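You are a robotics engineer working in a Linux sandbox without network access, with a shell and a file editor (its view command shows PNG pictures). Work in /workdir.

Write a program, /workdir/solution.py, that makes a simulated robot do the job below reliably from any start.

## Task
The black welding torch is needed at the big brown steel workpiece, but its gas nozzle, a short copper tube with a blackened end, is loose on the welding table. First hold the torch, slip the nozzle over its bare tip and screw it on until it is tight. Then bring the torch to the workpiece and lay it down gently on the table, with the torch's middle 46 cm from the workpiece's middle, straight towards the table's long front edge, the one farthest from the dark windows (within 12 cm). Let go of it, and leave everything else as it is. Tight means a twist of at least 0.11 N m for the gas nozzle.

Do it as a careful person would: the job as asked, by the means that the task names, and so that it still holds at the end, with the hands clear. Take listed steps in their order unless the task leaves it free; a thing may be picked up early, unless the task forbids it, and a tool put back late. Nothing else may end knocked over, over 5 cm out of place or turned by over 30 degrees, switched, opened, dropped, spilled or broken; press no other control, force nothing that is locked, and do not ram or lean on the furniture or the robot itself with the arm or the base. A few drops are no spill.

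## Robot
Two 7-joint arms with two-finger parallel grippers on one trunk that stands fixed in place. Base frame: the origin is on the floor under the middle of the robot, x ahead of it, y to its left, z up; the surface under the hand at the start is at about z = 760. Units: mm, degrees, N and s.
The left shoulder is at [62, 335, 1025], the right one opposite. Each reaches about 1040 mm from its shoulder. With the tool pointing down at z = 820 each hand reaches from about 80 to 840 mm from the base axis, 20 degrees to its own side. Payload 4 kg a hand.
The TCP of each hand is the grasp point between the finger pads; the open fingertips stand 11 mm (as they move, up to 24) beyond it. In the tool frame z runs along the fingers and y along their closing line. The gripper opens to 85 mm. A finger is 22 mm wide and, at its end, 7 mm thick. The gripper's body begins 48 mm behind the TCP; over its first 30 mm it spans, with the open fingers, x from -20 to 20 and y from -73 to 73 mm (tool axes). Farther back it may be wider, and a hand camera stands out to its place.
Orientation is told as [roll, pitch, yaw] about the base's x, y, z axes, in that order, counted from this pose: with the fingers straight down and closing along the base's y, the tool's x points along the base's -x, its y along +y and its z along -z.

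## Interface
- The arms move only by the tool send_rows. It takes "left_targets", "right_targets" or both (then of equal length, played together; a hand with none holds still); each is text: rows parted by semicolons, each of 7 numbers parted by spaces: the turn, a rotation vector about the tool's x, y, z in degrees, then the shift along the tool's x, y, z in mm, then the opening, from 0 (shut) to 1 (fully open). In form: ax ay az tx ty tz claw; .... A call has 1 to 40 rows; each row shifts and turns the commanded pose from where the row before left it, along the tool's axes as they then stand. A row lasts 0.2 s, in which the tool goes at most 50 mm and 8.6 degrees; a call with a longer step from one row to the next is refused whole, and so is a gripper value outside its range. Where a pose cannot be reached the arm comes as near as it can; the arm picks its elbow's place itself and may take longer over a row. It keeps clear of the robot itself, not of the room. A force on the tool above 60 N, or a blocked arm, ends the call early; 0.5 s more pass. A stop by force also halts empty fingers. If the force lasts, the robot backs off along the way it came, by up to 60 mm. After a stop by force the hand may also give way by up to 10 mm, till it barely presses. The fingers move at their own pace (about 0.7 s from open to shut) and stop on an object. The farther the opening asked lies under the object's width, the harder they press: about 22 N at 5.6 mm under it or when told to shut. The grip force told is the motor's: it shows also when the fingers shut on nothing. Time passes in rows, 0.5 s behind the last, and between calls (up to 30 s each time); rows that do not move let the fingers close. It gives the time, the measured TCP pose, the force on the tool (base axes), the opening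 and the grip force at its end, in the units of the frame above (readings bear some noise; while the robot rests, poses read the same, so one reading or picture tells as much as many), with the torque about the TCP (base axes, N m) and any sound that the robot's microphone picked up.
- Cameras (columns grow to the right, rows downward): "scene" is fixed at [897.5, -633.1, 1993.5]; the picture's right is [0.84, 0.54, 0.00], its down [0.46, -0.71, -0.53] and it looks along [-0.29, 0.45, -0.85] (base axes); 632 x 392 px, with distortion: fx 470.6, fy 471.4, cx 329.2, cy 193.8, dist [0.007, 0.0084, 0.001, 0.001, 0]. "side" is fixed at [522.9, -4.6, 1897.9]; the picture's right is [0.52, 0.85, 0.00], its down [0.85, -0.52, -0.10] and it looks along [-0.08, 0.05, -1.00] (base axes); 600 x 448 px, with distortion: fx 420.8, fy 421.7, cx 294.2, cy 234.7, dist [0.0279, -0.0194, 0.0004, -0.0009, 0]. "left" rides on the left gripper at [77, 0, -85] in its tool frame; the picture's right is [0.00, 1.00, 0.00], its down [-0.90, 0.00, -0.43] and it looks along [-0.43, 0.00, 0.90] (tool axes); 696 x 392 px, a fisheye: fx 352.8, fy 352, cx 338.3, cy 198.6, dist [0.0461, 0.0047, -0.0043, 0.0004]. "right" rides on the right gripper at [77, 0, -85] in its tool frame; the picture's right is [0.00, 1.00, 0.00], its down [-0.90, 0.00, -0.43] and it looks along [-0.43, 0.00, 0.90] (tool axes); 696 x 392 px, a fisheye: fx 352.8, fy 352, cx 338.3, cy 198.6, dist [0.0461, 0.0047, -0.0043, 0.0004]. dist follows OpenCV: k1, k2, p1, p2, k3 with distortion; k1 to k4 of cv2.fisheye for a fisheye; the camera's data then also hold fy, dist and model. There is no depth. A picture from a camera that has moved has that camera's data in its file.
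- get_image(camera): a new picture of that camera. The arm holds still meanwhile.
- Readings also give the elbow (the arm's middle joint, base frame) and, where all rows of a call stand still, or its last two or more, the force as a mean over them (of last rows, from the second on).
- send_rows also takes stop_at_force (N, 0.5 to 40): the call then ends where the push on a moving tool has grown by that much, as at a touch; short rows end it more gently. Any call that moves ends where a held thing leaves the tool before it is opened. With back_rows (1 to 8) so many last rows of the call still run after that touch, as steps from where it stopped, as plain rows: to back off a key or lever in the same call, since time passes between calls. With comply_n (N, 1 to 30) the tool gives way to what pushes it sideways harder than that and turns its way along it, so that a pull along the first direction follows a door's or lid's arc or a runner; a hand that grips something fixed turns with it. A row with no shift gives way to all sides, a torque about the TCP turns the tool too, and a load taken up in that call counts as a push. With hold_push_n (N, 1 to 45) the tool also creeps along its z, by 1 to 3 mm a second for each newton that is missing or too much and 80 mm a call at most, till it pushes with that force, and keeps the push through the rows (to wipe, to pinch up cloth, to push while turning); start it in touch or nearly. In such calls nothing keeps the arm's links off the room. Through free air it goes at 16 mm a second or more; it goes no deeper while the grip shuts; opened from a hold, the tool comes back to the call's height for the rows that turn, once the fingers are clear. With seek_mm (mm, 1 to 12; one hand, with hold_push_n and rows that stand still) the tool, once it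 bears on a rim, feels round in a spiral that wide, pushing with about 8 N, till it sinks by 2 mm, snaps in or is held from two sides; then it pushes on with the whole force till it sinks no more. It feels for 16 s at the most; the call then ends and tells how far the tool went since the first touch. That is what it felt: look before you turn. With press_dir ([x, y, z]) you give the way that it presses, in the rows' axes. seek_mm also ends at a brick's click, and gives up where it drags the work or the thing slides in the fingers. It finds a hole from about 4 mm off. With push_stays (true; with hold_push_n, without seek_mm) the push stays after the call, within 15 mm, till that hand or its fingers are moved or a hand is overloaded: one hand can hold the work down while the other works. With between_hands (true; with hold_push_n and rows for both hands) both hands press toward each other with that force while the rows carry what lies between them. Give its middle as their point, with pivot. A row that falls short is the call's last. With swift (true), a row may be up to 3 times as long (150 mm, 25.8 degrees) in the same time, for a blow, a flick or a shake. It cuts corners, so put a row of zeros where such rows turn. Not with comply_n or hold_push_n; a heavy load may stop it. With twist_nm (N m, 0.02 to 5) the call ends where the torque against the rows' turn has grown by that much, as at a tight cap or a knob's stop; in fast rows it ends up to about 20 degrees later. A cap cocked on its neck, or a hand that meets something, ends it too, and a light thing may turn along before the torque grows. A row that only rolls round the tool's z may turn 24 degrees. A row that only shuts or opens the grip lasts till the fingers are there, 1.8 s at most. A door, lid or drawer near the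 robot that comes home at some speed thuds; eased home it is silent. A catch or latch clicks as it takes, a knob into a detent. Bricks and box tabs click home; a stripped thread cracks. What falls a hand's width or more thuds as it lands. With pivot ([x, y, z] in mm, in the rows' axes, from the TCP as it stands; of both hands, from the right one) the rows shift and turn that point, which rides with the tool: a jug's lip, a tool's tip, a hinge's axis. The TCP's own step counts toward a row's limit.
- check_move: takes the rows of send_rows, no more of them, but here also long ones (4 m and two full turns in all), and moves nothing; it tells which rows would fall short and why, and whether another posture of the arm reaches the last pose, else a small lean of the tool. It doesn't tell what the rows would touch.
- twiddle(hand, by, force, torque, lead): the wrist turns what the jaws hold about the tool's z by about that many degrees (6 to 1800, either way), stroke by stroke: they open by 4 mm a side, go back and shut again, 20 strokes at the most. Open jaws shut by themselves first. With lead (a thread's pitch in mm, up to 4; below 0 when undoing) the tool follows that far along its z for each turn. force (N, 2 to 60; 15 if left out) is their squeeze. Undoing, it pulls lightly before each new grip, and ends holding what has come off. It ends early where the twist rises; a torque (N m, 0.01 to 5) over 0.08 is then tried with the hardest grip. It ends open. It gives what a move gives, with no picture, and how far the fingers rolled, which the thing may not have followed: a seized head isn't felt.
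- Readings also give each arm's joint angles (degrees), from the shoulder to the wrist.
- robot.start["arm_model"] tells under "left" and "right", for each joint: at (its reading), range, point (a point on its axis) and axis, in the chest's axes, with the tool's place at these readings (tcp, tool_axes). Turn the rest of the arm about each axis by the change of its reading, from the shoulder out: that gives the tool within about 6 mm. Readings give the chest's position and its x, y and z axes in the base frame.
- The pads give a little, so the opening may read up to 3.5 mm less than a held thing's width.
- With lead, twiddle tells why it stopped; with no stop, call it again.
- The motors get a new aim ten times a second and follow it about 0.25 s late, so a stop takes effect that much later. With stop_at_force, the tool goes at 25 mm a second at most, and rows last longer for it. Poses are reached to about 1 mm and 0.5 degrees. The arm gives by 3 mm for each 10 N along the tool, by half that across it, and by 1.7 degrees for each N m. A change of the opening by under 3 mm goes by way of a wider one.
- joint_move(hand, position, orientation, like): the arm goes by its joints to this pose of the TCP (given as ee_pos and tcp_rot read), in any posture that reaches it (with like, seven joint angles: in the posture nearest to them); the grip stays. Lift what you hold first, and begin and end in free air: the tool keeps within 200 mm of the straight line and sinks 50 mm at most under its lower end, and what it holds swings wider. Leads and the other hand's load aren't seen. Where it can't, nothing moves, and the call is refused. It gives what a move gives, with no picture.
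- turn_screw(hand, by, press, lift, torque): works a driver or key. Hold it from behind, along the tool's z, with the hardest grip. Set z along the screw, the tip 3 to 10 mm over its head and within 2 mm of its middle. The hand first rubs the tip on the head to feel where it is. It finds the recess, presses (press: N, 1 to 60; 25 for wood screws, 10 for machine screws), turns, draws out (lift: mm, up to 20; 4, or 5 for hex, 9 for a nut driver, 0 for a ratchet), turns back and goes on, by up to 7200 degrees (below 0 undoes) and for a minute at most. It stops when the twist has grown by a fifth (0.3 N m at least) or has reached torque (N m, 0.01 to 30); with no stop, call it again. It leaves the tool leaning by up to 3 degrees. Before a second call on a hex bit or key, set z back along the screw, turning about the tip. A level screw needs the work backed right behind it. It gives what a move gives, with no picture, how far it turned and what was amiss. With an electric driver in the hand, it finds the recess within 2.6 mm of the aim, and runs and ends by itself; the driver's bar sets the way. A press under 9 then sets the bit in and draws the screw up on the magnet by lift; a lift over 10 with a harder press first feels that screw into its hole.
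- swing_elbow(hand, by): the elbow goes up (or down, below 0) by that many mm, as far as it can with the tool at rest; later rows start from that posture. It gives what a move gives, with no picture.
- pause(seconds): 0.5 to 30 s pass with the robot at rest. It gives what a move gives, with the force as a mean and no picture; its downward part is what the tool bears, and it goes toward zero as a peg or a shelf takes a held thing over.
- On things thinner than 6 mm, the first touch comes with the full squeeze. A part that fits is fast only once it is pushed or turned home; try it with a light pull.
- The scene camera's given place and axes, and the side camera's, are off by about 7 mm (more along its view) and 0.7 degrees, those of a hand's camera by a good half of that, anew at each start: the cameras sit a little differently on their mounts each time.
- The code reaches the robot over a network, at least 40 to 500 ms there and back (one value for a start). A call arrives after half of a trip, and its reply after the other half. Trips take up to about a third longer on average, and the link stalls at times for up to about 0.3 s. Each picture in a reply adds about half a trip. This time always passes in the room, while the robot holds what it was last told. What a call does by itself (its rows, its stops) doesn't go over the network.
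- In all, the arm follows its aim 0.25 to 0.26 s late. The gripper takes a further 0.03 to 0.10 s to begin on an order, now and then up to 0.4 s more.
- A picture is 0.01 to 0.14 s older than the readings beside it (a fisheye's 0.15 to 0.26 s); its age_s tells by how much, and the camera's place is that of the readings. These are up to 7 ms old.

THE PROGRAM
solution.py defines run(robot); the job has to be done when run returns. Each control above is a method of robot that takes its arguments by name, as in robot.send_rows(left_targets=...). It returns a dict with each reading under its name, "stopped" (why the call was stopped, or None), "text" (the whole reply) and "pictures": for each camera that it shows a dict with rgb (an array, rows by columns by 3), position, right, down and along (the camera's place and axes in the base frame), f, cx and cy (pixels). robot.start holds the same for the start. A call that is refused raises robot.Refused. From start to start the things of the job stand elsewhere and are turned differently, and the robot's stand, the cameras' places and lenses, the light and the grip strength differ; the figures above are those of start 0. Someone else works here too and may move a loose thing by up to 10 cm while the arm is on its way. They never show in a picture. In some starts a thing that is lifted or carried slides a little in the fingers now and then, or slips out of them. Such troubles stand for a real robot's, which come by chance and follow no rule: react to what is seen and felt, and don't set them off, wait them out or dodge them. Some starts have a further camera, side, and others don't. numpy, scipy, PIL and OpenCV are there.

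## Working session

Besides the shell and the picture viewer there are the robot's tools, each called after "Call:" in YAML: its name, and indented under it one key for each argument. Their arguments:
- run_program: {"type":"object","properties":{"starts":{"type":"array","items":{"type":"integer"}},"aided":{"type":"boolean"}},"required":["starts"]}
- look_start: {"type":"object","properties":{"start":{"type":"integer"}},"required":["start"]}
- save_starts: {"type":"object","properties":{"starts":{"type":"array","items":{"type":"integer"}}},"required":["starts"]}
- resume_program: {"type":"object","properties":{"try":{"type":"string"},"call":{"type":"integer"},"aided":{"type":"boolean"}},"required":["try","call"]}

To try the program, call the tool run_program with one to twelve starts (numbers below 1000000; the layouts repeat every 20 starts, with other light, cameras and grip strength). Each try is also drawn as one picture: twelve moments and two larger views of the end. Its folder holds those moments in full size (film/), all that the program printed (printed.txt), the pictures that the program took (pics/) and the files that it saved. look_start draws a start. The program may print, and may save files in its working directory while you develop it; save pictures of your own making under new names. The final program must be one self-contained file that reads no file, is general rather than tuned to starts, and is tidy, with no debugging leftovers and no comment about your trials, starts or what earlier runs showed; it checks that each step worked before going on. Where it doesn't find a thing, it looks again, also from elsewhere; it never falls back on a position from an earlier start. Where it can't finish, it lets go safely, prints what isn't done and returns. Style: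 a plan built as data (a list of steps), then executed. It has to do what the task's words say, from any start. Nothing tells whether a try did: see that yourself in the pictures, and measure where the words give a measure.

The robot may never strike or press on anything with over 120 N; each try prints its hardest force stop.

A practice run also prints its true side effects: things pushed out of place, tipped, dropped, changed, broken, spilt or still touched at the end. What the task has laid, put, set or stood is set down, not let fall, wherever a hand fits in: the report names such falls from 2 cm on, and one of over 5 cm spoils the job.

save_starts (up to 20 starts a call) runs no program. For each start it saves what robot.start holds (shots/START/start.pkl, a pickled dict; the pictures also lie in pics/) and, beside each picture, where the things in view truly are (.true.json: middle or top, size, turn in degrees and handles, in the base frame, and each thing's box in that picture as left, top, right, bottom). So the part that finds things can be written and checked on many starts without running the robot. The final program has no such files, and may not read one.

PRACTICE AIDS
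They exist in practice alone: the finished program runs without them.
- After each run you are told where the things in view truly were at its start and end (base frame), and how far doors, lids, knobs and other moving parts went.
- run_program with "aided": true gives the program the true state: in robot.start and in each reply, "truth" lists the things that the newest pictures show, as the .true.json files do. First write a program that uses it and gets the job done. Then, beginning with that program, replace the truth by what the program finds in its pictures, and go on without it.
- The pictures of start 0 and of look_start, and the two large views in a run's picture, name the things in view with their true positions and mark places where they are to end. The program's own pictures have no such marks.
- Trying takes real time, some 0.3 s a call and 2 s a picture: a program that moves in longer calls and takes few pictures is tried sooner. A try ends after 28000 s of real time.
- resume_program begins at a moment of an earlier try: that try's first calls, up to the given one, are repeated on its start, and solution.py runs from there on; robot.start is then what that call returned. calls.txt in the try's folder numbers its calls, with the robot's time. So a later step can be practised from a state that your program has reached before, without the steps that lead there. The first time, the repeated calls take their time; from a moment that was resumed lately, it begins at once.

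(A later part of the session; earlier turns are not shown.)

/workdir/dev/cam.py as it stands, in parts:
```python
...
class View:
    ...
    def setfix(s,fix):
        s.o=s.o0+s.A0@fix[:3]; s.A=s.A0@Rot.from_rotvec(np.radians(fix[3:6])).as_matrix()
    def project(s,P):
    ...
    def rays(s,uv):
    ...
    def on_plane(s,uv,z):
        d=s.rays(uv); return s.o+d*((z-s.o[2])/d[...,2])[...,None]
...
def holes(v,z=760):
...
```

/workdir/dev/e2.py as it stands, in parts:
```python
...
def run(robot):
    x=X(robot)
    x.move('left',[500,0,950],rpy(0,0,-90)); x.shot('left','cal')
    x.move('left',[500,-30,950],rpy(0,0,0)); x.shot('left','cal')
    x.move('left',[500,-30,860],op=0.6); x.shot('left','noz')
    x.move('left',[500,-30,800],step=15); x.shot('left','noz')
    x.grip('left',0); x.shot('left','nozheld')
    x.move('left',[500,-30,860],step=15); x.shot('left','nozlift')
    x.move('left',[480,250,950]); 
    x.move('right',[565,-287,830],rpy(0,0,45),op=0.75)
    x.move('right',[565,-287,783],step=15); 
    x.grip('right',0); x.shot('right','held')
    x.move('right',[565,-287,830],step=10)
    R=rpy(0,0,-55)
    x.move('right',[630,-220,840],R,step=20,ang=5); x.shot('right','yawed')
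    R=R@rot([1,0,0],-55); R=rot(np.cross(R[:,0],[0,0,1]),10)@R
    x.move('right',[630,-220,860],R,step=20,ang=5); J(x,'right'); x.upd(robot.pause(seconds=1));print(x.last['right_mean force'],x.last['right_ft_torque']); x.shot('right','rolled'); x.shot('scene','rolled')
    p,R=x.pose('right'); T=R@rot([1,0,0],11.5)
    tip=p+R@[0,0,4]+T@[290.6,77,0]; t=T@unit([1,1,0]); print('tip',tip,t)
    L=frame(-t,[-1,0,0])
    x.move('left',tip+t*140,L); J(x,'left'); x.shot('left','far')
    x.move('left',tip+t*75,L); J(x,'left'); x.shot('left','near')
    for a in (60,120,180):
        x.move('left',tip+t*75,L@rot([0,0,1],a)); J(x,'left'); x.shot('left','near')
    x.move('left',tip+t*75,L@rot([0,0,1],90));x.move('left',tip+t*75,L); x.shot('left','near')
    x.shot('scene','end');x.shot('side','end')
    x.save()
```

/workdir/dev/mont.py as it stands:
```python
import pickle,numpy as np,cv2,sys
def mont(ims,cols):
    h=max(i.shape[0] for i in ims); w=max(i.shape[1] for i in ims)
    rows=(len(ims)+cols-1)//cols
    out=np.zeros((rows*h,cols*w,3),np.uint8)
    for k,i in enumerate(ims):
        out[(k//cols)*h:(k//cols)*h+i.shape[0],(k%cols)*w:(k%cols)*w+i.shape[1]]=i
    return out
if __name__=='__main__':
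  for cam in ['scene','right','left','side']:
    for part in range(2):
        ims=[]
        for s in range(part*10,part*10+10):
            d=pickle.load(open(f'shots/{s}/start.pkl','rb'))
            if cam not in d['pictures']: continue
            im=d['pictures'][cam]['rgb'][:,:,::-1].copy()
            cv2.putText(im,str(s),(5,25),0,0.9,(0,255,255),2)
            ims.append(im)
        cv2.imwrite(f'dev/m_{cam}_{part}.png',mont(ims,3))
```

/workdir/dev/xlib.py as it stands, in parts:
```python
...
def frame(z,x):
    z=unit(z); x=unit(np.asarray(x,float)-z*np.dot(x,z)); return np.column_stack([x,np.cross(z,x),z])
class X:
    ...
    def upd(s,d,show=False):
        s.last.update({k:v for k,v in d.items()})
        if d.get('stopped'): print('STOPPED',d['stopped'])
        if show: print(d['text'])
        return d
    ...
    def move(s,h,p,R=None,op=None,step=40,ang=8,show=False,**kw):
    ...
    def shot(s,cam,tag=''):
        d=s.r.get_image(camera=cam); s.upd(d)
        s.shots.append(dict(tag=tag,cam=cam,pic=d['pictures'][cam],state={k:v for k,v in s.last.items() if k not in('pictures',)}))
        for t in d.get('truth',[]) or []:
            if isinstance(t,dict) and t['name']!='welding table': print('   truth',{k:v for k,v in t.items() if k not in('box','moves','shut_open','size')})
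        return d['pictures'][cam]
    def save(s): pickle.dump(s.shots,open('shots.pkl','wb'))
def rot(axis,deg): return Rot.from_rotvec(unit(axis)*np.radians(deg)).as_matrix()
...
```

View /workdir/dev/a.png

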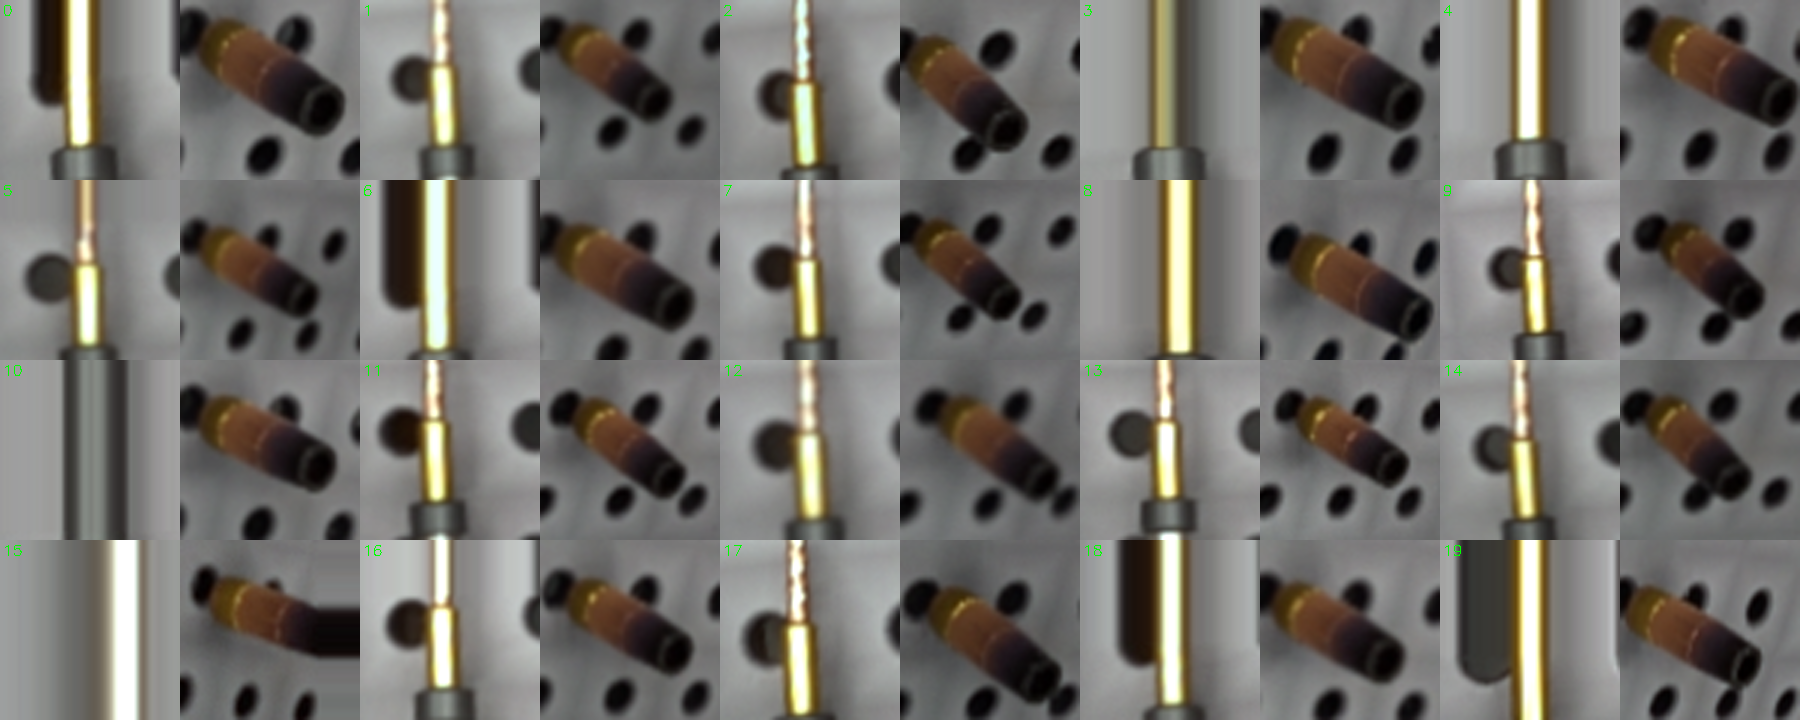

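```bash
cd /workdir; cat >> dev/cam.py <<'E'
def unit(v): v=np.asarray(v,float); return v/np.linalg.norm(v)
def basis(t):
    a=unit(np.cross(t,[0,0,1] if abs(t[2])<0.9 else [1,0,0])); return a,np.cross(t,a)
def gap(o,D,P,t,prof):
    c=D@t; s2=np.maximum(1-c*c,1e-6); q=o-P
    w=np.cross(t,D)@q/np.sqrt(s2); s=(q@t-c*(D@q))/s2
    k=np.maximum(abs(c),0.15); out=np.full(len(D),1e3)
    for s0,s1,r0,r1 in prof:
        sc=np.clip(s,s0,s1); r=r0+(r1-r0)*(sc-s0)/(s1-s0); u=(s-sc)*np.sqrt(s2)/k
        Q=np.hypot(u,w)+1e-9
        out=np.minimum(out,(Q-r)*Q/(np.hypot(u/k,w)+1e-9))
    return out
def warm(v,white):
    im=v.rgb.astype(np.float32)/white*128
    return (im[...,0]-im[...,2])/(im[...,0]+im[...,2]+25)
def fit_tube(views,masks,P,t,prof,margins=(6,2.5)):
    for margin in margins:
        data=[]
        for v,m in zip(views,masks):
            yy,xx=np.mgrid[:m.shape[0],:m.shape[1]]
            D=v.rays(np.stack([xx,yy],-1).reshape(-1,2)); sel=(gap(v.o,D,P,t,prof)<margin)&(m.ravel()>=0)
            data.append((v,D[sel],m.ravel()[sel],max(np.linalg.norm(P-v.o)/v.f[0]*0.6,margin/8)))
        a,b=basis(t)
        def pose(x): return P+x[:3],unit(t+(x[3]*a+x[4]*b)/50)
        def res(x):
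            p,u=pose(x)
            return np.concatenate([m-1/(1+np.exp(np.clip((gap(v.o,D,p,u,prof)-x[5])/sg,-30,30))) for v,D,m,sg in data]+[x[:5]*0.05])
        r=least_squares(res,np.zeros(6),loss='soft_l1',f_scale=0.3,diff_step=None,max_nfev=30)
        P,t=pose(r.x)
    return P,t,r.x[5],np.sqrt(np.mean(r.fun**2))
TIP=[(0,31,5.6,5.6),(31,63,3.1,2.5)]
E
cat > dev/c5.py <<'E'
import sys;sys.path.insert(0,'dev')
from cam import *
from mont import mont
import pickle,time
S=pickle.load(open('runs/006_start0/shots.pkl','rb'))
FL=np.array([-0.72,2.9,3.08,-0.09,0.16,-0.86])
white=np.median(S[0]['pic']['rgb'][:250].reshape(-1,3),0)
V=[View(s['pic'],FL) for s in S[5:11]]
M=[np.clip((warm(v,white)-0.08)/0.2,0,1) for v in V]
for m in M: m[200:]=-1
t0=unit([-0.02,1,0.1]);P0=np.array([467.51,-18.79,954.15])-63*t0
for idx in ([0,1],[1,2],[3,4],[4,5],[0,1,2],[3,4,5],range(6)):
    a=time.time();P,t,dr,e=fit_tube([V[i] for i in idx],[M[i] for i in idx],P0,t0,TIP)
    print(list(idx),P,P+63*t,t*57.3,'%.2f %.3f %.1fs'%(dr,e,time.time()-a))
ims=[];ims2=[]
for v,m in zip(V,M):
    u=v.project(P+30*t); yy,xx=np.mgrid[-45:45:1/3.3,-45:45:1/3.3]; uv=np.stack([xx+u[0],yy+u[1]],-1).astype(np.float32)
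    g=gap(v.o,v.rays(uv.reshape(-1,2)),P,t,TIP).reshape(xx.shape)
    c=cv2.remap(v.rgb,uv[...,0],uv[...,1],cv2.INTER_CUBIC); c[abs(g)<0.1]=(0,255,0); ims.append(c)
    c=cv2.remap(np.clip(m,0,1).astype(np.float32),uv[...,0],uv[...,1],cv2.INTER_LINEAR); c=np.dstack([c*255]*3).astype(np.uint8); c[abs(g)<0.1]=(0,255,0); ims2.append(c)
cv2.imwrite('dev/a.png',mont(ims+ims2,6)[:,:,::-1])
E
python3 dev/c5.py
```

```text
[0, 1] [470.04 -77.19 944.15] [469.37 -14.33 948.4 ] [-0.61 57.17  3.86] 0.44 0.198 0.5s
[1, 2] [469.91 -78.44 944.86] [469.27 -15.57 948.9 ] [-0.58 57.18  3.67] 0.19 0.168 0.6s
[3, 4] [470.15 -77.88 944.6 ] [469.2  -15.1  949.68] [-0.86 57.11  4.63] 0.17 0.171 0.6s
[4, 5] [470.01 -75.74 943.61] [469.33 -12.88 947.83] [-0.63 57.17  3.84] 0.46 0.191 0.6s
[0, 1, 2] [470.04 -77.54 944.47] [469.45 -14.69 948.65] [-0.54 57.17  3.8 ] 0.31 0.212 0.7s
[3, 4, 5] [470.11 -76.85 943.94] [469.29 -14.04 948.73] [-0.74 57.13  4.36] 0.33 0.254 0.8s
[0, 1, 2, 3, 4, 5] [470.1  -77.06 944.15] [469.34 -14.23 948.73] [-0.69 57.14  4.16] 0.31 0.241 1.6s
```

View /workdir/dev/a.png

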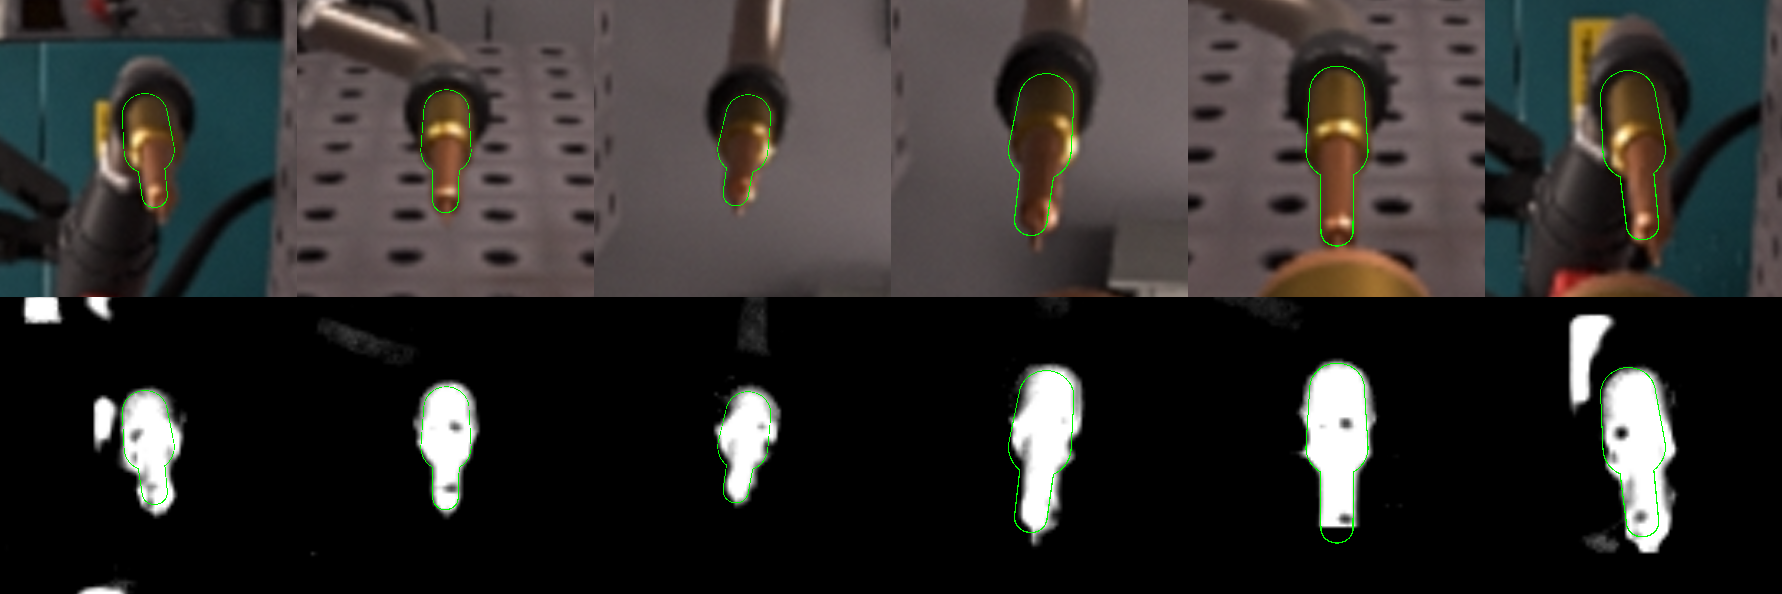

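```bash
cd /workdir; cat > dev/c6.py <<'E'
import sys;sys.path.insert(0,'dev')
from cam import *
import pickle
R0=np.diag([-1.,1.,-1.])
def rel(pic,st,h):
    p=np.array(st[h+'_ee_pos']); R=Rot.from_euler('xyz',st[h+'_tcp_rot'],degrees=True).as_matrix()@R0
    v=View(pic); return R.T@(v.o-p),Rot.from_matrix(R.T@v.A).as_rotvec(degrees=True),R
for h in('left','right'):
    A=[]
    for s in range(20):
        d=pickle.load(open(f'shots/{s}/start.pkl','rb')); a,b,R=rel(d['pictures'][h],d,h); A.append(np.r_[a,b])
    print(h,np.mean(A,0),np.std(A,0))
for run in('003','004','006'):
    S=pickle.load(open(f'runs/{run}_start0/shots.pkl','rb'))
    M=[];Y=[]
    for s in S:
        if s['cam']=='left':
            a,b,R=rel(s['pic'],s['state'],'left'); M.append(np.c_[np.eye(3),R.T]); Y.append(a)
    x=np.linalg.lstsq(np.vstack(M),np.hstack(Y),rcond=None)[0]; print(run,x,np.std(np.vstack(M)@x-np.hstack(Y)))
E
python3 dev/c6.py
```

```text
left [ 76.84  -0.   -84.17 -20.   -19.99  88.4 ] [0.77 0.87 0.13 0.07 0.05 0.06]
right [ 76.88  -0.05 -84.46 -20.01 -19.97  88.37] [0.76 0.75 0.42 0.07 0.06 0.06]
003 [ 76.39  -0.52 -84.68   0.99  -0.08  -0.84] 0.16135156350114707
004 [ 76.68   0.05 -84.9    0.95  -0.37  -0.6 ] 0.2144362164973164
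006 [ 76.97   0.06 -84.49   1.2   -0.29  -0.41] 0.2020491656932934
```

```bash
cd /workdir; cat > dev/e5.py <<'E'
def run(robot):
    x=X(robot); x.open={'left':0,'right':0}
    P=np.array([468.9,-76.8,944.55]); t=unit([-0.012,0.997,0.0726]); m=41.2
    L=frame(-t,[-1,0,0])@rot([0,0,1],-90)
    def rep(tag,d=None):
        p,R=x.pose('left'); q=L.T@(p+R[:,2]*m-P)
        print(tag,'mouth lat',q[:2],'s %.1f'%-q[2],'FL',L.T@x.last['left_ft_force'],'TL',L.T@x.last['left_ft_torque'],'FR',L.T@x.last['right_ft_force'],'w',x.last['left_grip_width'],x.last['right_grip_width'],'J7',x.last['left_joint angles'][6])
        if d: print('    TEXT',[l for l in d['text'].split('\n') if not l.startswith(('left_','right_','chest','clock'))])
    x.move('left',P+t*(m+85),L); rep('pre')
    x.move('left',P+t*(m+80),L); rep('pre')
    for k in range(9):
        d=x.upd(robot.send_rows(left_targets=';'.join(['0 0 0 0 0 2.5 0']*4),stop_at_force=3)); rep('in',d)
        if k in(2,4): x.shot('left')
        if d['stopped']: break
    x.upd(robot.pause(seconds=1)); print(x.last['left_mean force'],x.last['right_mean force']); rep('rest')
    x.shot('left'); x.save()
E
cat dev/xlib.py dev/e5.py > solution.py
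```

```text
(no output)
```

Call:
resume_program:
  try: "006_start0"
  call: 56
  aided: true

```text
start 0: the program ran to its end; ended at 89 s after 12 calls; force stops 0; side effects: torch is still touched; torch/cap is still touched; picture: runs/007_start0/film.png
truly, at the start (base frame, mm): welding torch middle [471.0, -327.0, 771.0], turned -90.0 degrees; welding table top [686.0, -72.0, 760.0], turned -90.0 degrees; torch trigger middle [506.0, -313.0, 774.0], slid to -0.0 (shut 0.0, open 4.0); gas nozzle middle [500.0, -30.0, 793.0], turned -90.0 degrees
truly, at the end (base frame, mm): welding torch middle [582.0, -183.0, 949.0], turned -180.0 degrees; welding table top [686.0, -72.0, 760.0], turned -90.0 degrees; gas nozzle middle [469.0, -17.0, 949.0], turned 1.0 degrees; torch trigger middle [596.0, -218.0, 948.0], slid to -0.0 (shut 0.0, open 4.0)
truly, parts that move: torch trigger slides from 0 (shut) to 4 (open) mm: -0 at the start, -0 to -0 on the way, -0 at the end
of: [140.0, -340.0]"]
in mouth lat [ 0.87 -0.73] s 49.1 FL [ 0.09 -0.2  -0.2 ] TL [ 0.01 -0.02  0.03] FR [-8.71 -0.28  1.54] w 22.9 36.8 J7 105.2
    TEXT ["left joints allow a turn about the tool's z of: [140.0, -340.0]"]
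   truth {'name': 'welding torch', 'centre': [581.0, -181.0, 949.0], 'yaw': 180.0, 'tilt': 85, 'foot_top_z': [901.0, 997.0], 'handles': [[620.0, -276.0, 946.0]]}
   truth {'name': 'gas nozzle', 'centre': [469.0, 5.0, 951.0], 'yaw': 1.0, 'tilt': 86, 'foot_top_z': [937.0, 965.0]}
   truth {'name': 'torch trigger', 'centre': [595.0, -216.0, 948.0], 'axis': [-0.7, -0.7, -0.15], 'now': -0.0}
in mouth lat [ 0.49 -1.24] s 39.2 FL [-0.31  0.11  1.22] TL [-0.01  0.03  0.  ] FR [-8.6   0.22  1.73] w 22.9 36.8 J7 105.2
    TEXT ["left joints allow a turn about the tool's z of: [140.0, -340.0]"]
in mouth lat [ 0.36 -1.03] s 30.0 FL [-0.69 -0.2   0.15] TL [ 0.01 -0.   -0.  ] FR [-7.97 -1.29  0.7 ] w 22.9 36.8 J7 105.1
    TEXT ["left joints allow a turn about the tool's z of: [140.0, -340.0]"]
   truth {'name': 'welding torch', 'centre': [581.0, -181.0, 949.0], 'yaw': 180.0, 'tilt': 85, 'foot_top_z': [901.0, 997.0], 'handles': [[620.0, -276.0, 946.0]]}
   truth {'name': 'gas nozzle', 'centre': [469.0, -14.0, 950.0], 'yaw': 1.0, 'tilt': 86, 'foot_top_z': [936.0, 964.0]}
   truth {'name': 'torch trigger', 'centre': [595.0, -216.0, 948.0], 'axis': [-0.7, -0.7, -0.15], 'now': -0.0}
STOPPED stopped in row 4 (left hand): the force on the tool changed by as much as was asked; the commanded pose now lies on the row's line, as far along as the tool got
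in mouth lat [-0.11 -0.96] s 26.8 FL [-0.63  0.3  -0.36] TL [-0.   -0.   -0.01] FR [-9.96 -0.07  2.23] w 22.9 36.8 J7 105.1
    TEXT ["left joints allow a turn about the tool's z of: [140.0, -340.0]", "stopped in row 4 (left hand): the force on the tool changed by as much as was asked; the commanded pose now lies on the row's line, as far along as the tool got"]
[-0.25, 0.26, -0.82] [0.7, -1.95, -9.16]
rest mouth lat [-0.11 -0.86] s 26.8 FL [-1.27  0.61  0.49] TL [0.   0.03 0.02] FR [-9.07 -0.77  2.17] w 22.9 36.8 J7 105.1
   truth {'name': 'welding torch', 'centre': [582.0, -183.0, 949.0], 'yaw': -180.0, 'tilt': 86, 'foot_top_z': [901.0, 996.0], 'handles': [[621.0, -278.0, 947.0]]}
   truth {'name': 'gas nozzle', 'centre': [469.0, -17.0, 949.0], 'yaw': 1.0, 'tilt': 86, 'foot_top_z': [935.0, 963.0]}
   truth {'name': 'torch trigger', 'centre': [596.0, -218.0, 948.0], 'axis': [-0.69, -0.71, -0.14], 'now': -0.0}
```

```bash
cd /workdir; grep -v truth runs/007_start0/printed.txt | grep -v TEXT | cut -c1-200|head -8; cat runs/007_start0/calls.txt | tail -3; python3 - <<'E'
import pickle,cv2,sys
sys.path.insert(0,'dev')
from mont import mont
S=pickle.load(open('runs/007_start0/shots.pkl','rb'))
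cv2.imwrite('dev/a.png',mont([cv2.resize(s['pic']['rgb'][120:392,260:420,::-1],None,fx=3,fy=3,interpolation=cv2.INTER_CUBIC) for s in S],3))
E
```

```text
move left [467.39  49.06 953.71] err [-0.69 -0.16  0.59] rot [ 0.33 -0.11 -0.39] F [-0.2, 0.3, -0.4] [-0.01, 0.01, -0.02] w 22.9 t 75.7
pre mouth lat [0.36 0.96] s 84.9 FL [-0.42  0.2  -0.27] TL [-0.02  0.01 -0.01] FR [-9.32 -0.77  2.79] w 22.9 36.8 J7 105.3
move left [467.45  44.07 953.35] err [ 1.15 -0.47 -0.35] rot [0.03 0.25 0.12] F [0.1, 0.4, -0.4] [0.02, -0.01, -0.03] w 22.9 t 76.7
pre mouth lat [-0.34 -1.22] s 79.5 FL [-0.43 -0.1  -0.37] TL [-0.03 -0.02  0.01] FR [-8.14 -0.77  2.51] w 22.9 36.8 J7 105.3
in mouth lat [-0.21 -1.  ] s 69.5 FL [-0.54  0.29 -0.57] TL [-0.03  0.05 -0.03] FR [-8.47 -1.57  2.14] w 22.9 36.8 J7 105.3
in mouth lat [ 0.59 -0.39] s 59.8 FL [-1.13  0.69 -0.43] TL [ 0.01 -0.05 -0.02] FR [-9.2  -0.48  1.68] w 22.9 36.8 J7 105.2
in mouth lat [ 0.87 -0.73] s 49.1 FL [ 0.09 -0.2  -0.2 ] TL [ 0.01 -0.02  0.03] FR [-8.71 -0.28  1.54] w 22.9 36.8 J7 105.2
in mouth lat [ 0.49 -1.24] s 39.2 FL [-0.31  0.11  1.22] TL [-0.01  0.03  0.  ] FR [-8.6   0.22  1.73] w 22.9 36.8 J7 105.2
66 87.0 s send_rows
67 88.8 s pause
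68 89.1 s get_image
```

View /workdir/dev/a.png

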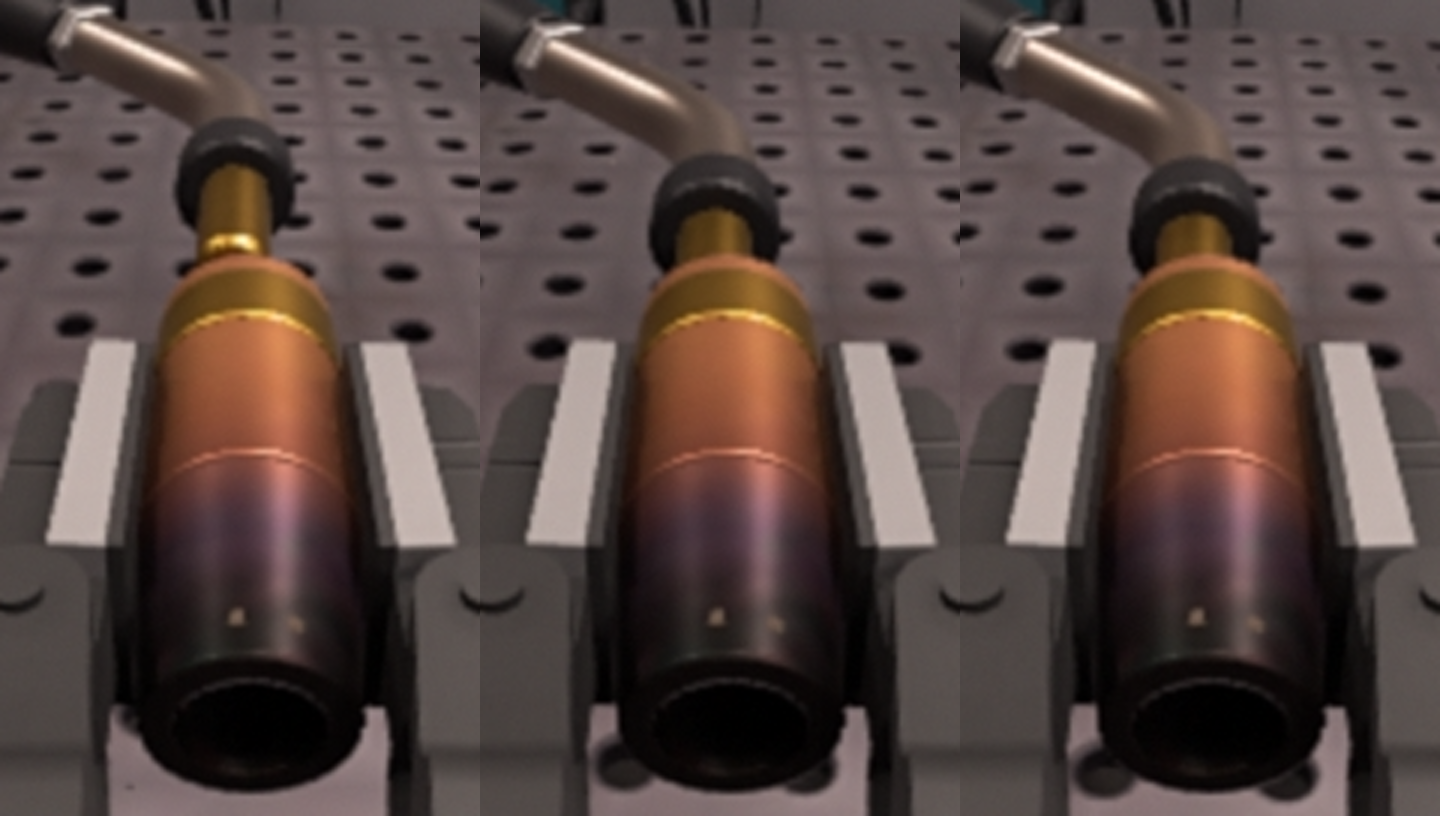

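```bash
cd /workdir; cat > dev/e6h.py <<'E'
P=np.array([468.9,-76.8,944.55]); t=unit([-0.012,0.997,0.0726]); m=41.2
L=frame(-t,[-1,0,0])@rot([0,0,1],-90)
def rep(x,tag,d=None):
    p,R=x.pose('left'); q=L.T@(p+R[:,2]*m-P); pr,Rr=x.pose('right')
    print(tag,'lat',q[:2],'s %.1f'%-q[2],'FL',L.T@x.last.get('left_mean force',[0,0,0]),'TL',L.T@x.last['left_ft_torque'],'TR',Rr.T@x.last['right_ft_torque'],'yawR',x.last['right_tcp_rot'][2],'w',x.last['left_grip_width'],x.last['right_grip_width'],'J7',x.last['left_joint angles'][6])
    if d:
        T=[l for l in d['text'].split('\n') if not l.startswith(('left_','right_','chest','clock','left joints allow','right joints allow'))]
        if T: print('    TEXT',T)
E
cat > dev/e6.py <<'E'
def run(robot):
    x=X(robot); x.open={'left':0,'right':0}
    for k in range(14):
        d=x.upd(robot.send_rows(left_targets='0 0 0 0 0 2 0;0 0 0 0 0 0 0;0 0 0 0 0 0 0;0 0 0 0 0 0 0;0 0 0 0 0 0 0')); rep(x,'in',d)
        if -(L.T@x.last['left_mean force'])[2]>4: break
    x.shot('left'); x.save()
E
cat dev/xlib.py dev/e6h.py dev/e6.py > solution.py
```

```text
(no output)
```

Call:
resume_program:
  try: "007_start0"
  call: 68
  aided: true

```text
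start 0: the program ran to its end; ended at 95 s after 4 calls; force stops 0; side effects: torch is still touched; torch/cap is still touched; picture: runs/008_start0/film.png
truly, at the start (base frame, mm): welding torch middle [471.0, -327.0, 771.0], turned -90.0 degrees; welding table top [686.0, -72.0, 760.0], turned -90.0 degrees; torch trigger middle [506.0, -313.0, 774.0], slid to -0.0 (shut 0.0, open 4.0); gas nozzle middle [500.0, -30.0, 793.0], turned -90.0 degrees
truly, at the end (base frame, mm): welding torch middle [582.0, -187.0, 948.0], turned -179.0 degrees; welding table top [686.0, -72.0, 760.0], turned -90.0 degrees; gas nozzle middle [469.0, -23.0, 949.0], turned 1.0 degrees; torch trigger middle [596.0, -222.0, 947.0], slid to -0.0 (shut 0.0, open 4.0)
truly, parts that move: torch trigger slides from 0 (shut) to 4 (open) mm: -0 at the start, -0 to -0 on the way, -0 at the end
in lat [ 0.01 -1.24] s 25.1 FL [-1.01  0.39 -1.15] TL [-0.02 -0.   -0.01] TR [ 0.04 -0.14 -0.2 ] yawR -44.2 w 22.9 36.8 J7 105.0
in lat [-0.16 -0.72] s 23.4 FL [-0.55  0.65 -2.96] TL [-0.03 -0.02 -0.01] TR [ 0.02 -0.11 -0.38] yawR -44.0 w 22.9 36.8 J7 105.0
in lat [ 0.03 -0.42] s 21.2 FL [-1.22  1.41 -5.14] TL [-0.   -0.03 -0.01] TR [-0.04 -0.02 -0.53] yawR -43.8 w 22.9 36.8 J7 104.9
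   truth {'name': 'welding torch', 'centre': [582.0, -187.0, 948.0], 'yaw': -179.0, 'tilt': 86, 'foot_top_z': [901.0, 995.0], 'handles': [[622.0, -281.0, 946.0]]}
   truth {'name': 'gas nozzle', 'centre': [469.0, -23.0, 949.0], 'yaw': 1.0, 'tilt': 86, 'foot_top_z': [935.0, 963.0]}
   truth {'name': 'torch trigger', 'centre': [596.0, -222.0, 947.0], 'axis': [-0.68, -0.71, -0.14], 'now': -0.0}
```

```bash
cd /workdir; cat > dev/c7.py <<'E'
import sys;sys.path.insert(0,'dev')
from cam import *
import pickle
R0=np.diag([-1.,1.,-1.])
st=pickle.load(open('shots/0/start.pkl','rb'))
SS={r:pickle.load(open(f'runs/{r}_start0/shots.pkl','rb')) for r in('003','004','006')}
pics=[st['pictures']['left']]+[s['pic'] for r in SS for s in SS[r] if s['cam']=='left']
V=[View(p,np.array([-0.72,2.9,3.08,-0.09,0.16,-0.86])) for p in pics];H=[holes(v) for v in V]
k=[i for i,h in enumerate(H) if len(h)>=6]; V=[V[i] for i in k];H=[H[i] for i in k]
def res(x,fz=0):
    out=[]
    for v,h in zip(V,H):
        v.setfix(x[:6]); P=v.on_plane(h[:,:2],760+x[9]*fz)[:,:2]-[500,0]
        c,s=np.cos(x[8]/1000),np.sin(x[8]/1000)
        Q=P@np.array([[c,-s],[s,c]])-x[6:8]
        out.append(((Q+25.4)%50.8-25.4).ravel()*(30/max(30,len(h)))**.5)
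    return np.concatenate(out)
for fz in(0,1):
    r=least_squares(res,np.array([-0.72,2.9,3.08,-0.09,0.16,-0.86,-3.5,4.4,0,0]),args=(fz,),loss='cauchy',f_scale=0.4)
    print(r.x,np.median(abs(r.fun)))
    k=0
    for v,h in zip(V,H):
        e=r.fun[k:k+2*len(h)].reshape(-1,2);k+=2*len(h); 
        if fz: print('     ',len(h),v.o,v.A[:,2],np.median(e,0),np.median(abs(e)))
    FL=r.x[:6]; zt=760+r.x[9]*fz
    white=np.median(SS['006'][0]['pic']['rgb'][:250].reshape(-1,3),0)
    NOZ=[(0,38,11.3,11.3)]
    W=[View(s['pic'],FL) for s in (SS['003'][2],SS['003'][3],SS['004'][0],SS['004'][2],SS['006'][1])]
    M=[np.clip((warm(v,white)-0.08)/0.2,0,1) for v in W]
    print('nozzle',fit_tube(W,M,np.array([500,-30,760.]),np.array([0,0,1.]),NOZ))
    W=[View(s['pic'],FL) for s in SS['006'][5:11]]
    M=[np.clip((warm(v,white)-0.08)/0.2,0,1) for v in W]
    for m in M: m[200:]=-1
    for idx in([0,1],[1,2],[3,4],[4,5],range(6)):
        print('tip',fit_tube([W[i] for i in idx],[M[i] for i in idx],np.array([470.1,-77.06,944.15]),unit([-0.012,0.997,0.0726]),TIP))
    v=View(SS['006'][1]['pic'],FL); print('cam',v.o,v.o0,SS['006'][1]['state']['left_ee_pos'])
E
python3 dev/c7.py
```

```text
[-0.33  2.1   3.58 -0.21 -0.08 -0.44 -3.67  4.61 -2.64  0.  ] 0.29794066742162717
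nozzle (array([502.88, -31.45, 755.41]), array([-0.27,  0.04,  0.96]), np.float64(-1.3359064533619143), np.float64(0.35829422308568176))
tip (array([470.34, -77.61, 944.37]), array([-0.01,  1.  ,  0.07]), np.float64(0.4373005074246205), np.float64(0.17332189357077823))
tip (array([470.21, -78.94, 944.59]), array([-0.01,  1.  ,  0.06]), np.float64(0.16852745938737), np.float64(0.15761815353322667))
tip (array([470.48, -78.47, 944.33]), array([-0.01,  1.  ,  0.08]), np.float64(0.1737816120755652), np.float64(0.15835185817235323))
tip (array([470.38, -76.94, 943.71]), array([-0.01,  1.  ,  0.07]), np.float64(0.4567091895538108), np.float64(0.17355739188045233))
tip (array([470.4 , -77.79, 944.11]), array([-0.01,  1.  ,  0.07]), np.float64(0.3093447881595239), np.float64(0.2030148018715167))
cam [427.73 -30.83 883.27] [424.3 -30.5 885.6] [500.1, -30.1, 801.2]
[-1.02  1.56  4.35 -0.22 -0.02 -0.49 -3.68  3.9  -1.57 -1.37] 0.17944854196507468
      109 [ 466.28   69.78 1185.04] [ 0.43 -0.   -0.9 ] [ 0.06 -0.04] 0.08675314044839727
      23 [ 489.62  248.59 1105.33] [ 0.94  0.   -0.33] [-0.34  0.11] 0.2632851626571977
      48 [428.68 -32.54 980.25] [ 0.43 -0.01 -0.9 ] [ 0.24 -0.24] 0.26425615454159607
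      9 [483.82 102.48 893.34] [ 0.1  -0.84 -0.53] [-0.07 -0.05] 0.19451057020480533
      72 [ 487.55   82.06 1051.26] [ 0.1  -0.43 -0.9 ] [-0.28  0.07] 0.13705868766723583
      66 [ 428.28  -31.72 1031.94] [ 0.43  0.   -0.9 ] [ 0.19 -0.02] 0.15874421906624375
      28 [427.48 -32.42 939.24] [ 0.43  0.   -0.9 ] [-0.01 -0.28] 0.216798038373053
      11 [425.18 -30.72 882.24] [ 0.43  0.   -0.9 ] [0.2 0.3] 0.2719173747272645
      10 [425.18 -30.82 882.54] [ 0.43  0.   -0.9 ] [0.02 0.28] 0.23706847689259547
      26 [427.08 -31.32 939.75] [ 0.44  0.   -0.9 ] [0.13 0.12] 0.19764480007097518
      46 [ 465.21  224.27 1092.26] [ 0.36 -0.75 -0.55] [-0.06  0.16] 0.14313432520318992
      37 [ 458.73  171.99 1054.35] [ 0.37 -0.75 -0.55] [ 0.04 -0.03] 0.13092118277978057
      15 [ 496.4   208.95 1000.21] [ 0.15 -0.96 -0.24] [0.1  0.43] 0.2903191450886524
      11 [503.28 211.34 995.29] [ 0.1  -0.97 -0.22] [ 0.56 -0.4 ] 0.42914077546108764
      11 [502.48 210.84 995.59] [ 0.1  -0.97 -0.22] [-0.05  0.08] 0.1536355163663643
      39 [ 458.82  173.87 1052.09] [ 0.37 -0.76 -0.54] [-0.06 -0.12] 0.18152203747718437
      64 [ 425.18  -30.52 1031.94] [ 0.43 -0.   -0.9 ] [-0.06 -0.02] 0.11621430670914473
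      11 [427.57 -31.52 882.34] [ 0.43 -0.   -0.9 ] [0.1  0.03] 0.17349322276419343
      12 [427.58 -31.52 882.54] [ 0.43 -0.   -0.9 ] [0.1  0.12] 0.22648970971706106
      10 [427.47 -31.52 882.54] [ 0.43 -0.   -0.9 ] [0.12 0.11] 0.17914568386834873
      16 [393.12 200.11 974.99] [ 0.45 -0.89 -0.09] [-0.49  0.3 ] 0.4085001330562221
      13 [ 467.08  193.3  1046.22] [ 0.02 -0.85 -0.52] [ 0.58 -0.4 ] 0.46028202478404623
      12 [538.47 203.31 974.68] [-0.42 -0.9  -0.08] [-0.35 -0.75] 0.4665843837557837
      12 [538.07 148.21 968.29] [-0.42 -0.9  -0.08] [-0.03 -0.81] 0.3331060031638202
      13 [ 469.24  138.99 1043.42] [ 0.01 -0.86 -0.52] [0.03 0.43] 0.2968645062656492
      14 [392.14 144.92 970.18] [ 0.45 -0.89 -0.09] [-0.59  0.24] 0.3710699786930718
nozzle (array([502.49, -31.65, 754.85]), array([-0.27,  0.03,  0.96]), np.float64(-1.3372062656590447), np.float64(0.35426747564339933))
tip (array([470.62, -78.71, 944.53]), array([-0.01,  1.  ,  0.07]), np.float64(0.44890433479203423), np.float64(0.1613349739169855))
tip (array([470.52, -80.07, 944.27]), array([-0.01,  1.  ,  0.06]), np.float64(0.17068111054362387), np.float64(0.15575141208613888))
tip (array([470.83, -79.3 , 944.05]), array([-0.01,  1.  ,  0.07]), np.float64(0.17923567159233963), np.float64(0.14881708843387312))
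tip (array([470.74, -78.41, 943.81]), array([-0.01,  1.  ,  0.07]), np.float64(0.44988988534440105), np.float64(0.15987930566477992))
tip (array([470.69, -78.91, 944.06]), array([-0.01,  1.  ,  0.07]), np.float64(0.30849125750441575), np.float64(0.17365281843048888))
cam [427.57 -31.52 882.34] [424.3 -30.5 885.6] [500.1, -30.1, 801.2]
```

```bash
cd /workdir; cat > dev/c8.py <<'E'
import sys;sys.path.insert(0,'dev')
from cam import *
from mont import mont
import pickle
SS={r:pickle.load(open(f'runs/{r}_start0/shots.pkl','rb')) for r in('003','004','006','007')}
FL=np.array([-1.02,1.56,4.35,-0.22,-0.02,-0.49])
white=np.median(SS['006'][0]['pic']['rgb'][:250].reshape(-1,3),0)
NOZ=[(0,2,10,11.4),(2,41,11.4,11.4),(41,66,11.4,9.3)]
W=[View(s['pic'],FL) for s in (SS['003'][2],SS['003'][3],SS['004'][0],SS['004'][2],SS['006'][1])]
def nontable(v):
    b=v.rgb[...,2].astype(np.float32); bg=cv2.medianBlur(v.rgb[...,2].copy(),151).astype(np.float32)
    return np.clip((0.75-b/bg)/0.4,0,1)
M=[nontable(v) for v in W]
for idx in([0,1],[1,2],[2,3],[1,4],range(5)):
    P,t,dr,e=fit_tube([W[i] for i in idx],[M[i] for i in idx],np.array([500,-30,760.]),np.array([0,0,1.]),NOZ); print(P,P+t*66,dr,e)
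ims=[]
for v,m in zip(W,M):
    u=v.project(P+30*t); k=352*50/np.linalg.norm(P+30*t-v.o); yy,xx=np.mgrid[-k:k:340j,-k:k:340j]; uv=np.stack([xx+u[0],yy+u[1]],-1).astype(np.float32)
    g=gap(v.o,v.rays(uv.reshape(-1,2)),P,t,NOZ).reshape(xx.shape)
    c=cv2.remap(v.rgb,uv[...,0],uv[...,1],cv2.INTER_CUBIC); c[abs(g)<0.12]=(0,255,0); ims.append(c)
cv2.imwrite('dev/a.png',mont(ims,5)[:,:,::-1])
E
python3 dev/c8.py
```

```text
[500.92 -30.33 758.4 ] [500.93 -30.53 824.4 ] 0.010261035170572787 0.20343948956665028
[500.84 -27.77 759.72] [500.93 -30.43 825.67] -0.32322567171559163 0.17433810293810667
[500.64 -31.07 756.47] [500.64 -30.63 822.47] 0.07188826913706134 0.260411313561095
[500.11 -30.1  759.69] [501.69 -30.28 825.67] -0.40057401253098407 0.4501782399223667
[499.92 -30.7  759.24] [501.41 -30.35 825.22] -0.2222367773221242 0.402027504615183
```

View /workdir/dev/a.png

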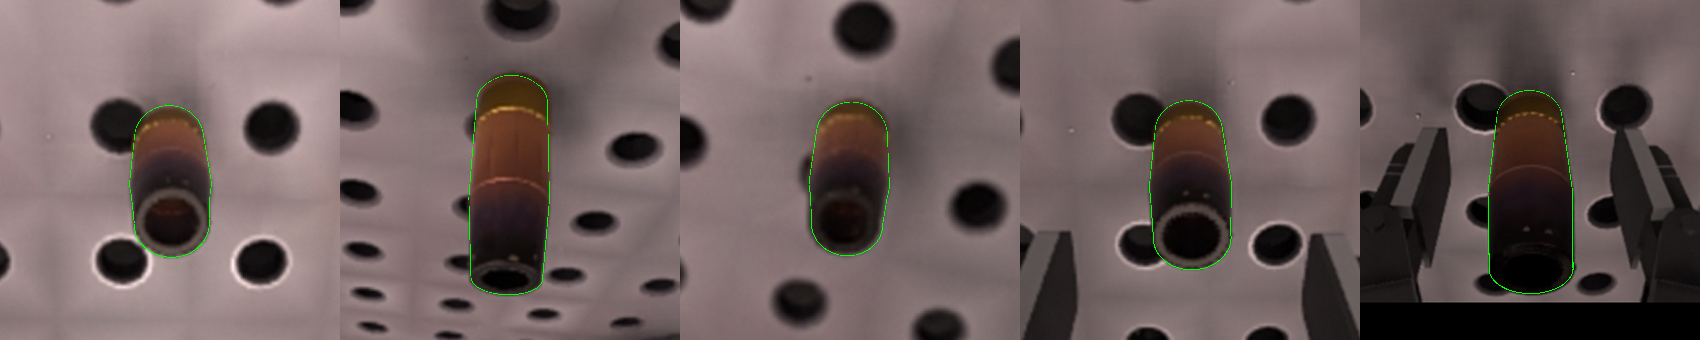

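```bash
cd /workdir; cat > dev/e6.py <<'E'
def run(robot):
    x=X(robot); x.open={'left':0,'right':0}
    Z=';0 0 0 0 0 0 0'*3
    d=x.upd(robot.send_rows(left_targets='0 0 0 0 0 -2 0'+Z)); rep(x,'back',d)
    for k in range(4):
        d=x.upd(robot.send_rows(left_targets=';'.join(['0 0 8 0 0 0 0']*4)+Z)); rep(x,'roll',d)
    for k in range(2):
        d=x.upd(robot.send_rows(left_targets='0 0 0 0 0 -2 0'+Z)); rep(x,'back',d)
    x.shot('left')
    for k in range(2):
        d=x.upd(robot.send_rows(left_targets='0 0 0 0 0 -2 0'+Z)); rep(x,'back',d)
    x.shot('left'); x.save()
E
cat dev/xlib.py dev/e6h.py dev/e6.py > solution.py; tail -2 runs/008_start0/calls.txt
```

```text
71 94.2 s send_rows
72 94.5 s get_image
```

Call:
resume_program:
  try: "008_start0"
  call: 72
  aided: true

```text
start 0: the program ran to its end; ended at 112 s after 11 calls; force stops 0; side effects: torch is still touched; torch/cap is still touched; picture: runs/009_start0/film.png
truly, at the start (base frame, mm): welding torch middle [471.0, -327.0, 771.0], turned -90.0 degrees; welding table top [686.0, -72.0, 760.0], turned -90.0 degrees; torch trigger middle [506.0, -313.0, 774.0], slid to -0.0 (shut 0.0, open 4.0); gas nozzle middle [500.0, -30.0, 793.0], turned -90.0 degrees
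truly, at the end (base frame, mm): welding torch middle [582.0, -184.0, 948.0], turned -180.0 degrees; welding table top [686.0, -72.0, 760.0], turned -90.0 degrees; gas nozzle middle [469.0, -14.0, 949.0], turned -174.0 degrees; torch trigger middle [596.0, -219.0, 947.0], slid to -0.0 (shut 0.0, open 4.0)
truly, parts that move: torch trigger slides from 0 (shut) to 4 (open) mm: -0 at the start, -0 to -0 on the way, -0 at the end
back lat [ 0.14 -0.85] s 23.3 FL [-1.1   0.81 -3.09] TL [-0.02 -0.02 -0.01] TR [ 0.02 -0.09 -0.35] yawR -44.0 w 22.9 36.8 J7 104.9
roll lat [-0.38 -0.21] s 23.1 FL [-1.78  0.53 -2.96] TL [-0.03 -0.07  0.01] TR [ 0.02  0.01 -0.33] yawR -44.0 w 22.9 36.8 J7 121.5
roll lat [-0.41 -0.62] s 23.2 FL [-0.7   0.49 -2.48] TL [ 0.   -0.05  0.03] TR [-0.04 -0.02 -0.35] yawR -44.0 w 22.9 36.8 J7 138.3
roll lat [-0.67 -1.35] s 23.2 FL [-1.36  0.27 -2.56] TL [-0.01 -0.05  0.02] TR [-0.04 -0.05 -0.34] yawR -44.1 w 22.9 36.8 J7 157.1
roll lat [-0.51 -1.08] s 22.8 FL [-0.91  0.91 -2.84] TL [-0.04 -0.11 -0.05] TR [-0.02 -0.04 -0.31] yawR -44.1 w 22.9 36.8 J7 170.6
back lat [ 0.52 -1.45] s 24.6 FL [-1.1   0.19 -1.09] TL [ 0.   -0.05  0.03] TR [-0.   -0.06 -0.17] yawR -44.3 w 22.9 36.8 J7 170.7
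back lat [ 0.01 -2.04] s 26.1 FL [-0.62 -0.01  0.15] TL [ 0.02 -0.02 -0.  ] TR [ 0.   -0.15 -0.01] yawR -44.5 w 22.9 36.8 J7 170.9
   truth {'name': 'welding torch', 'centre': [582.0, -184.0, 948.0], 'yaw': -180.0, 'tilt': 86, 'foot_top_z': [900.0, 996.0], 'handles': [[621.0, -279.0, 946.0]]}
   truth {'name': 'gas nozzle', 'centre': [470.0, -18.0, 949.0], 'yaw': -174.0, 'tilt': 86, 'foot_top_z': [930.0, 967.0]}
   truth {'name': 'torch trigger', 'centre': [596.0, -219.0, 947.0], 'axis': [-0.69, -0.71, -0.15], 'now': -0.0}
back lat [-0.32 -0.86] s 27.8 FL [-0.37 -0.41  0.14] TL [-0.01  0.03  0.01] TR [ 0.01 -0.11 -0.04] yawR -44.5 w 22.9 36.8 J7 171.0
back lat [-0.2  -0.69] s 30.4 FL [-0.75  0.16 -0.17] TL [-0.   -0.02 -0.01] TR [-0.01 -0.13 -0.04] yawR -44.5 w 22.9 36.8 J7 171.2
   truth {'name': 'welding torch', 'centre': [582.0, -184.0, 948.0], 'yaw': -180.0, 'tilt': 86, 'foot_top_z': [900.0, 996.0], 'handles': [[621.0, -279.0, 946.0]]}
   truth {'name': 'gas nozzle', 'centre': [469.0, -14.0, 949.0], 'yaw': -174.0, 'tilt': 86, 'foot_top_z': [930.0, 967.0]}
   truth {'name': 'torch trigger', 'centre': [596.0, -219.0, 947.0], 'axis': [-0.69, -0.71, -0.14], 'now': -0.0}
```

```bash
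cd /workdir; cat > dev/e6.py <<'E'
def run(robot):
    x=X(robot); x.open={'left':0,'right':0}
    Z=';0 0 0 0 0 0 0'*4
    def go(v,tag):
        R=x.pose('left')[1]; w=R.T@L@np.array(v,float)
        d=x.upd(robot.send_rows(left_targets='0 0 0 %.2f %.2f %.2f 0'%tuple(w)+Z)); rep(x,tag,d)
    go([0,0,-3],'back')
    for ax in(1,0):
        e=np.eye(3)[ax]
        for k in range(4): go(2*e,'+%d'%ax)
        go(-8*e,'mid')
        for k in range(4): go(-2*e,'-%d'%ax)
        go(8*e,'mid')
    x.shot('left'); x.save()
E
cat dev/xlib.py dev/e6h.py dev/e6.py > solution.py; tail -2 runs/009_start0/calls.txt
```

```text
82 111.5 s send_rows
83 111.8 s get_image
```

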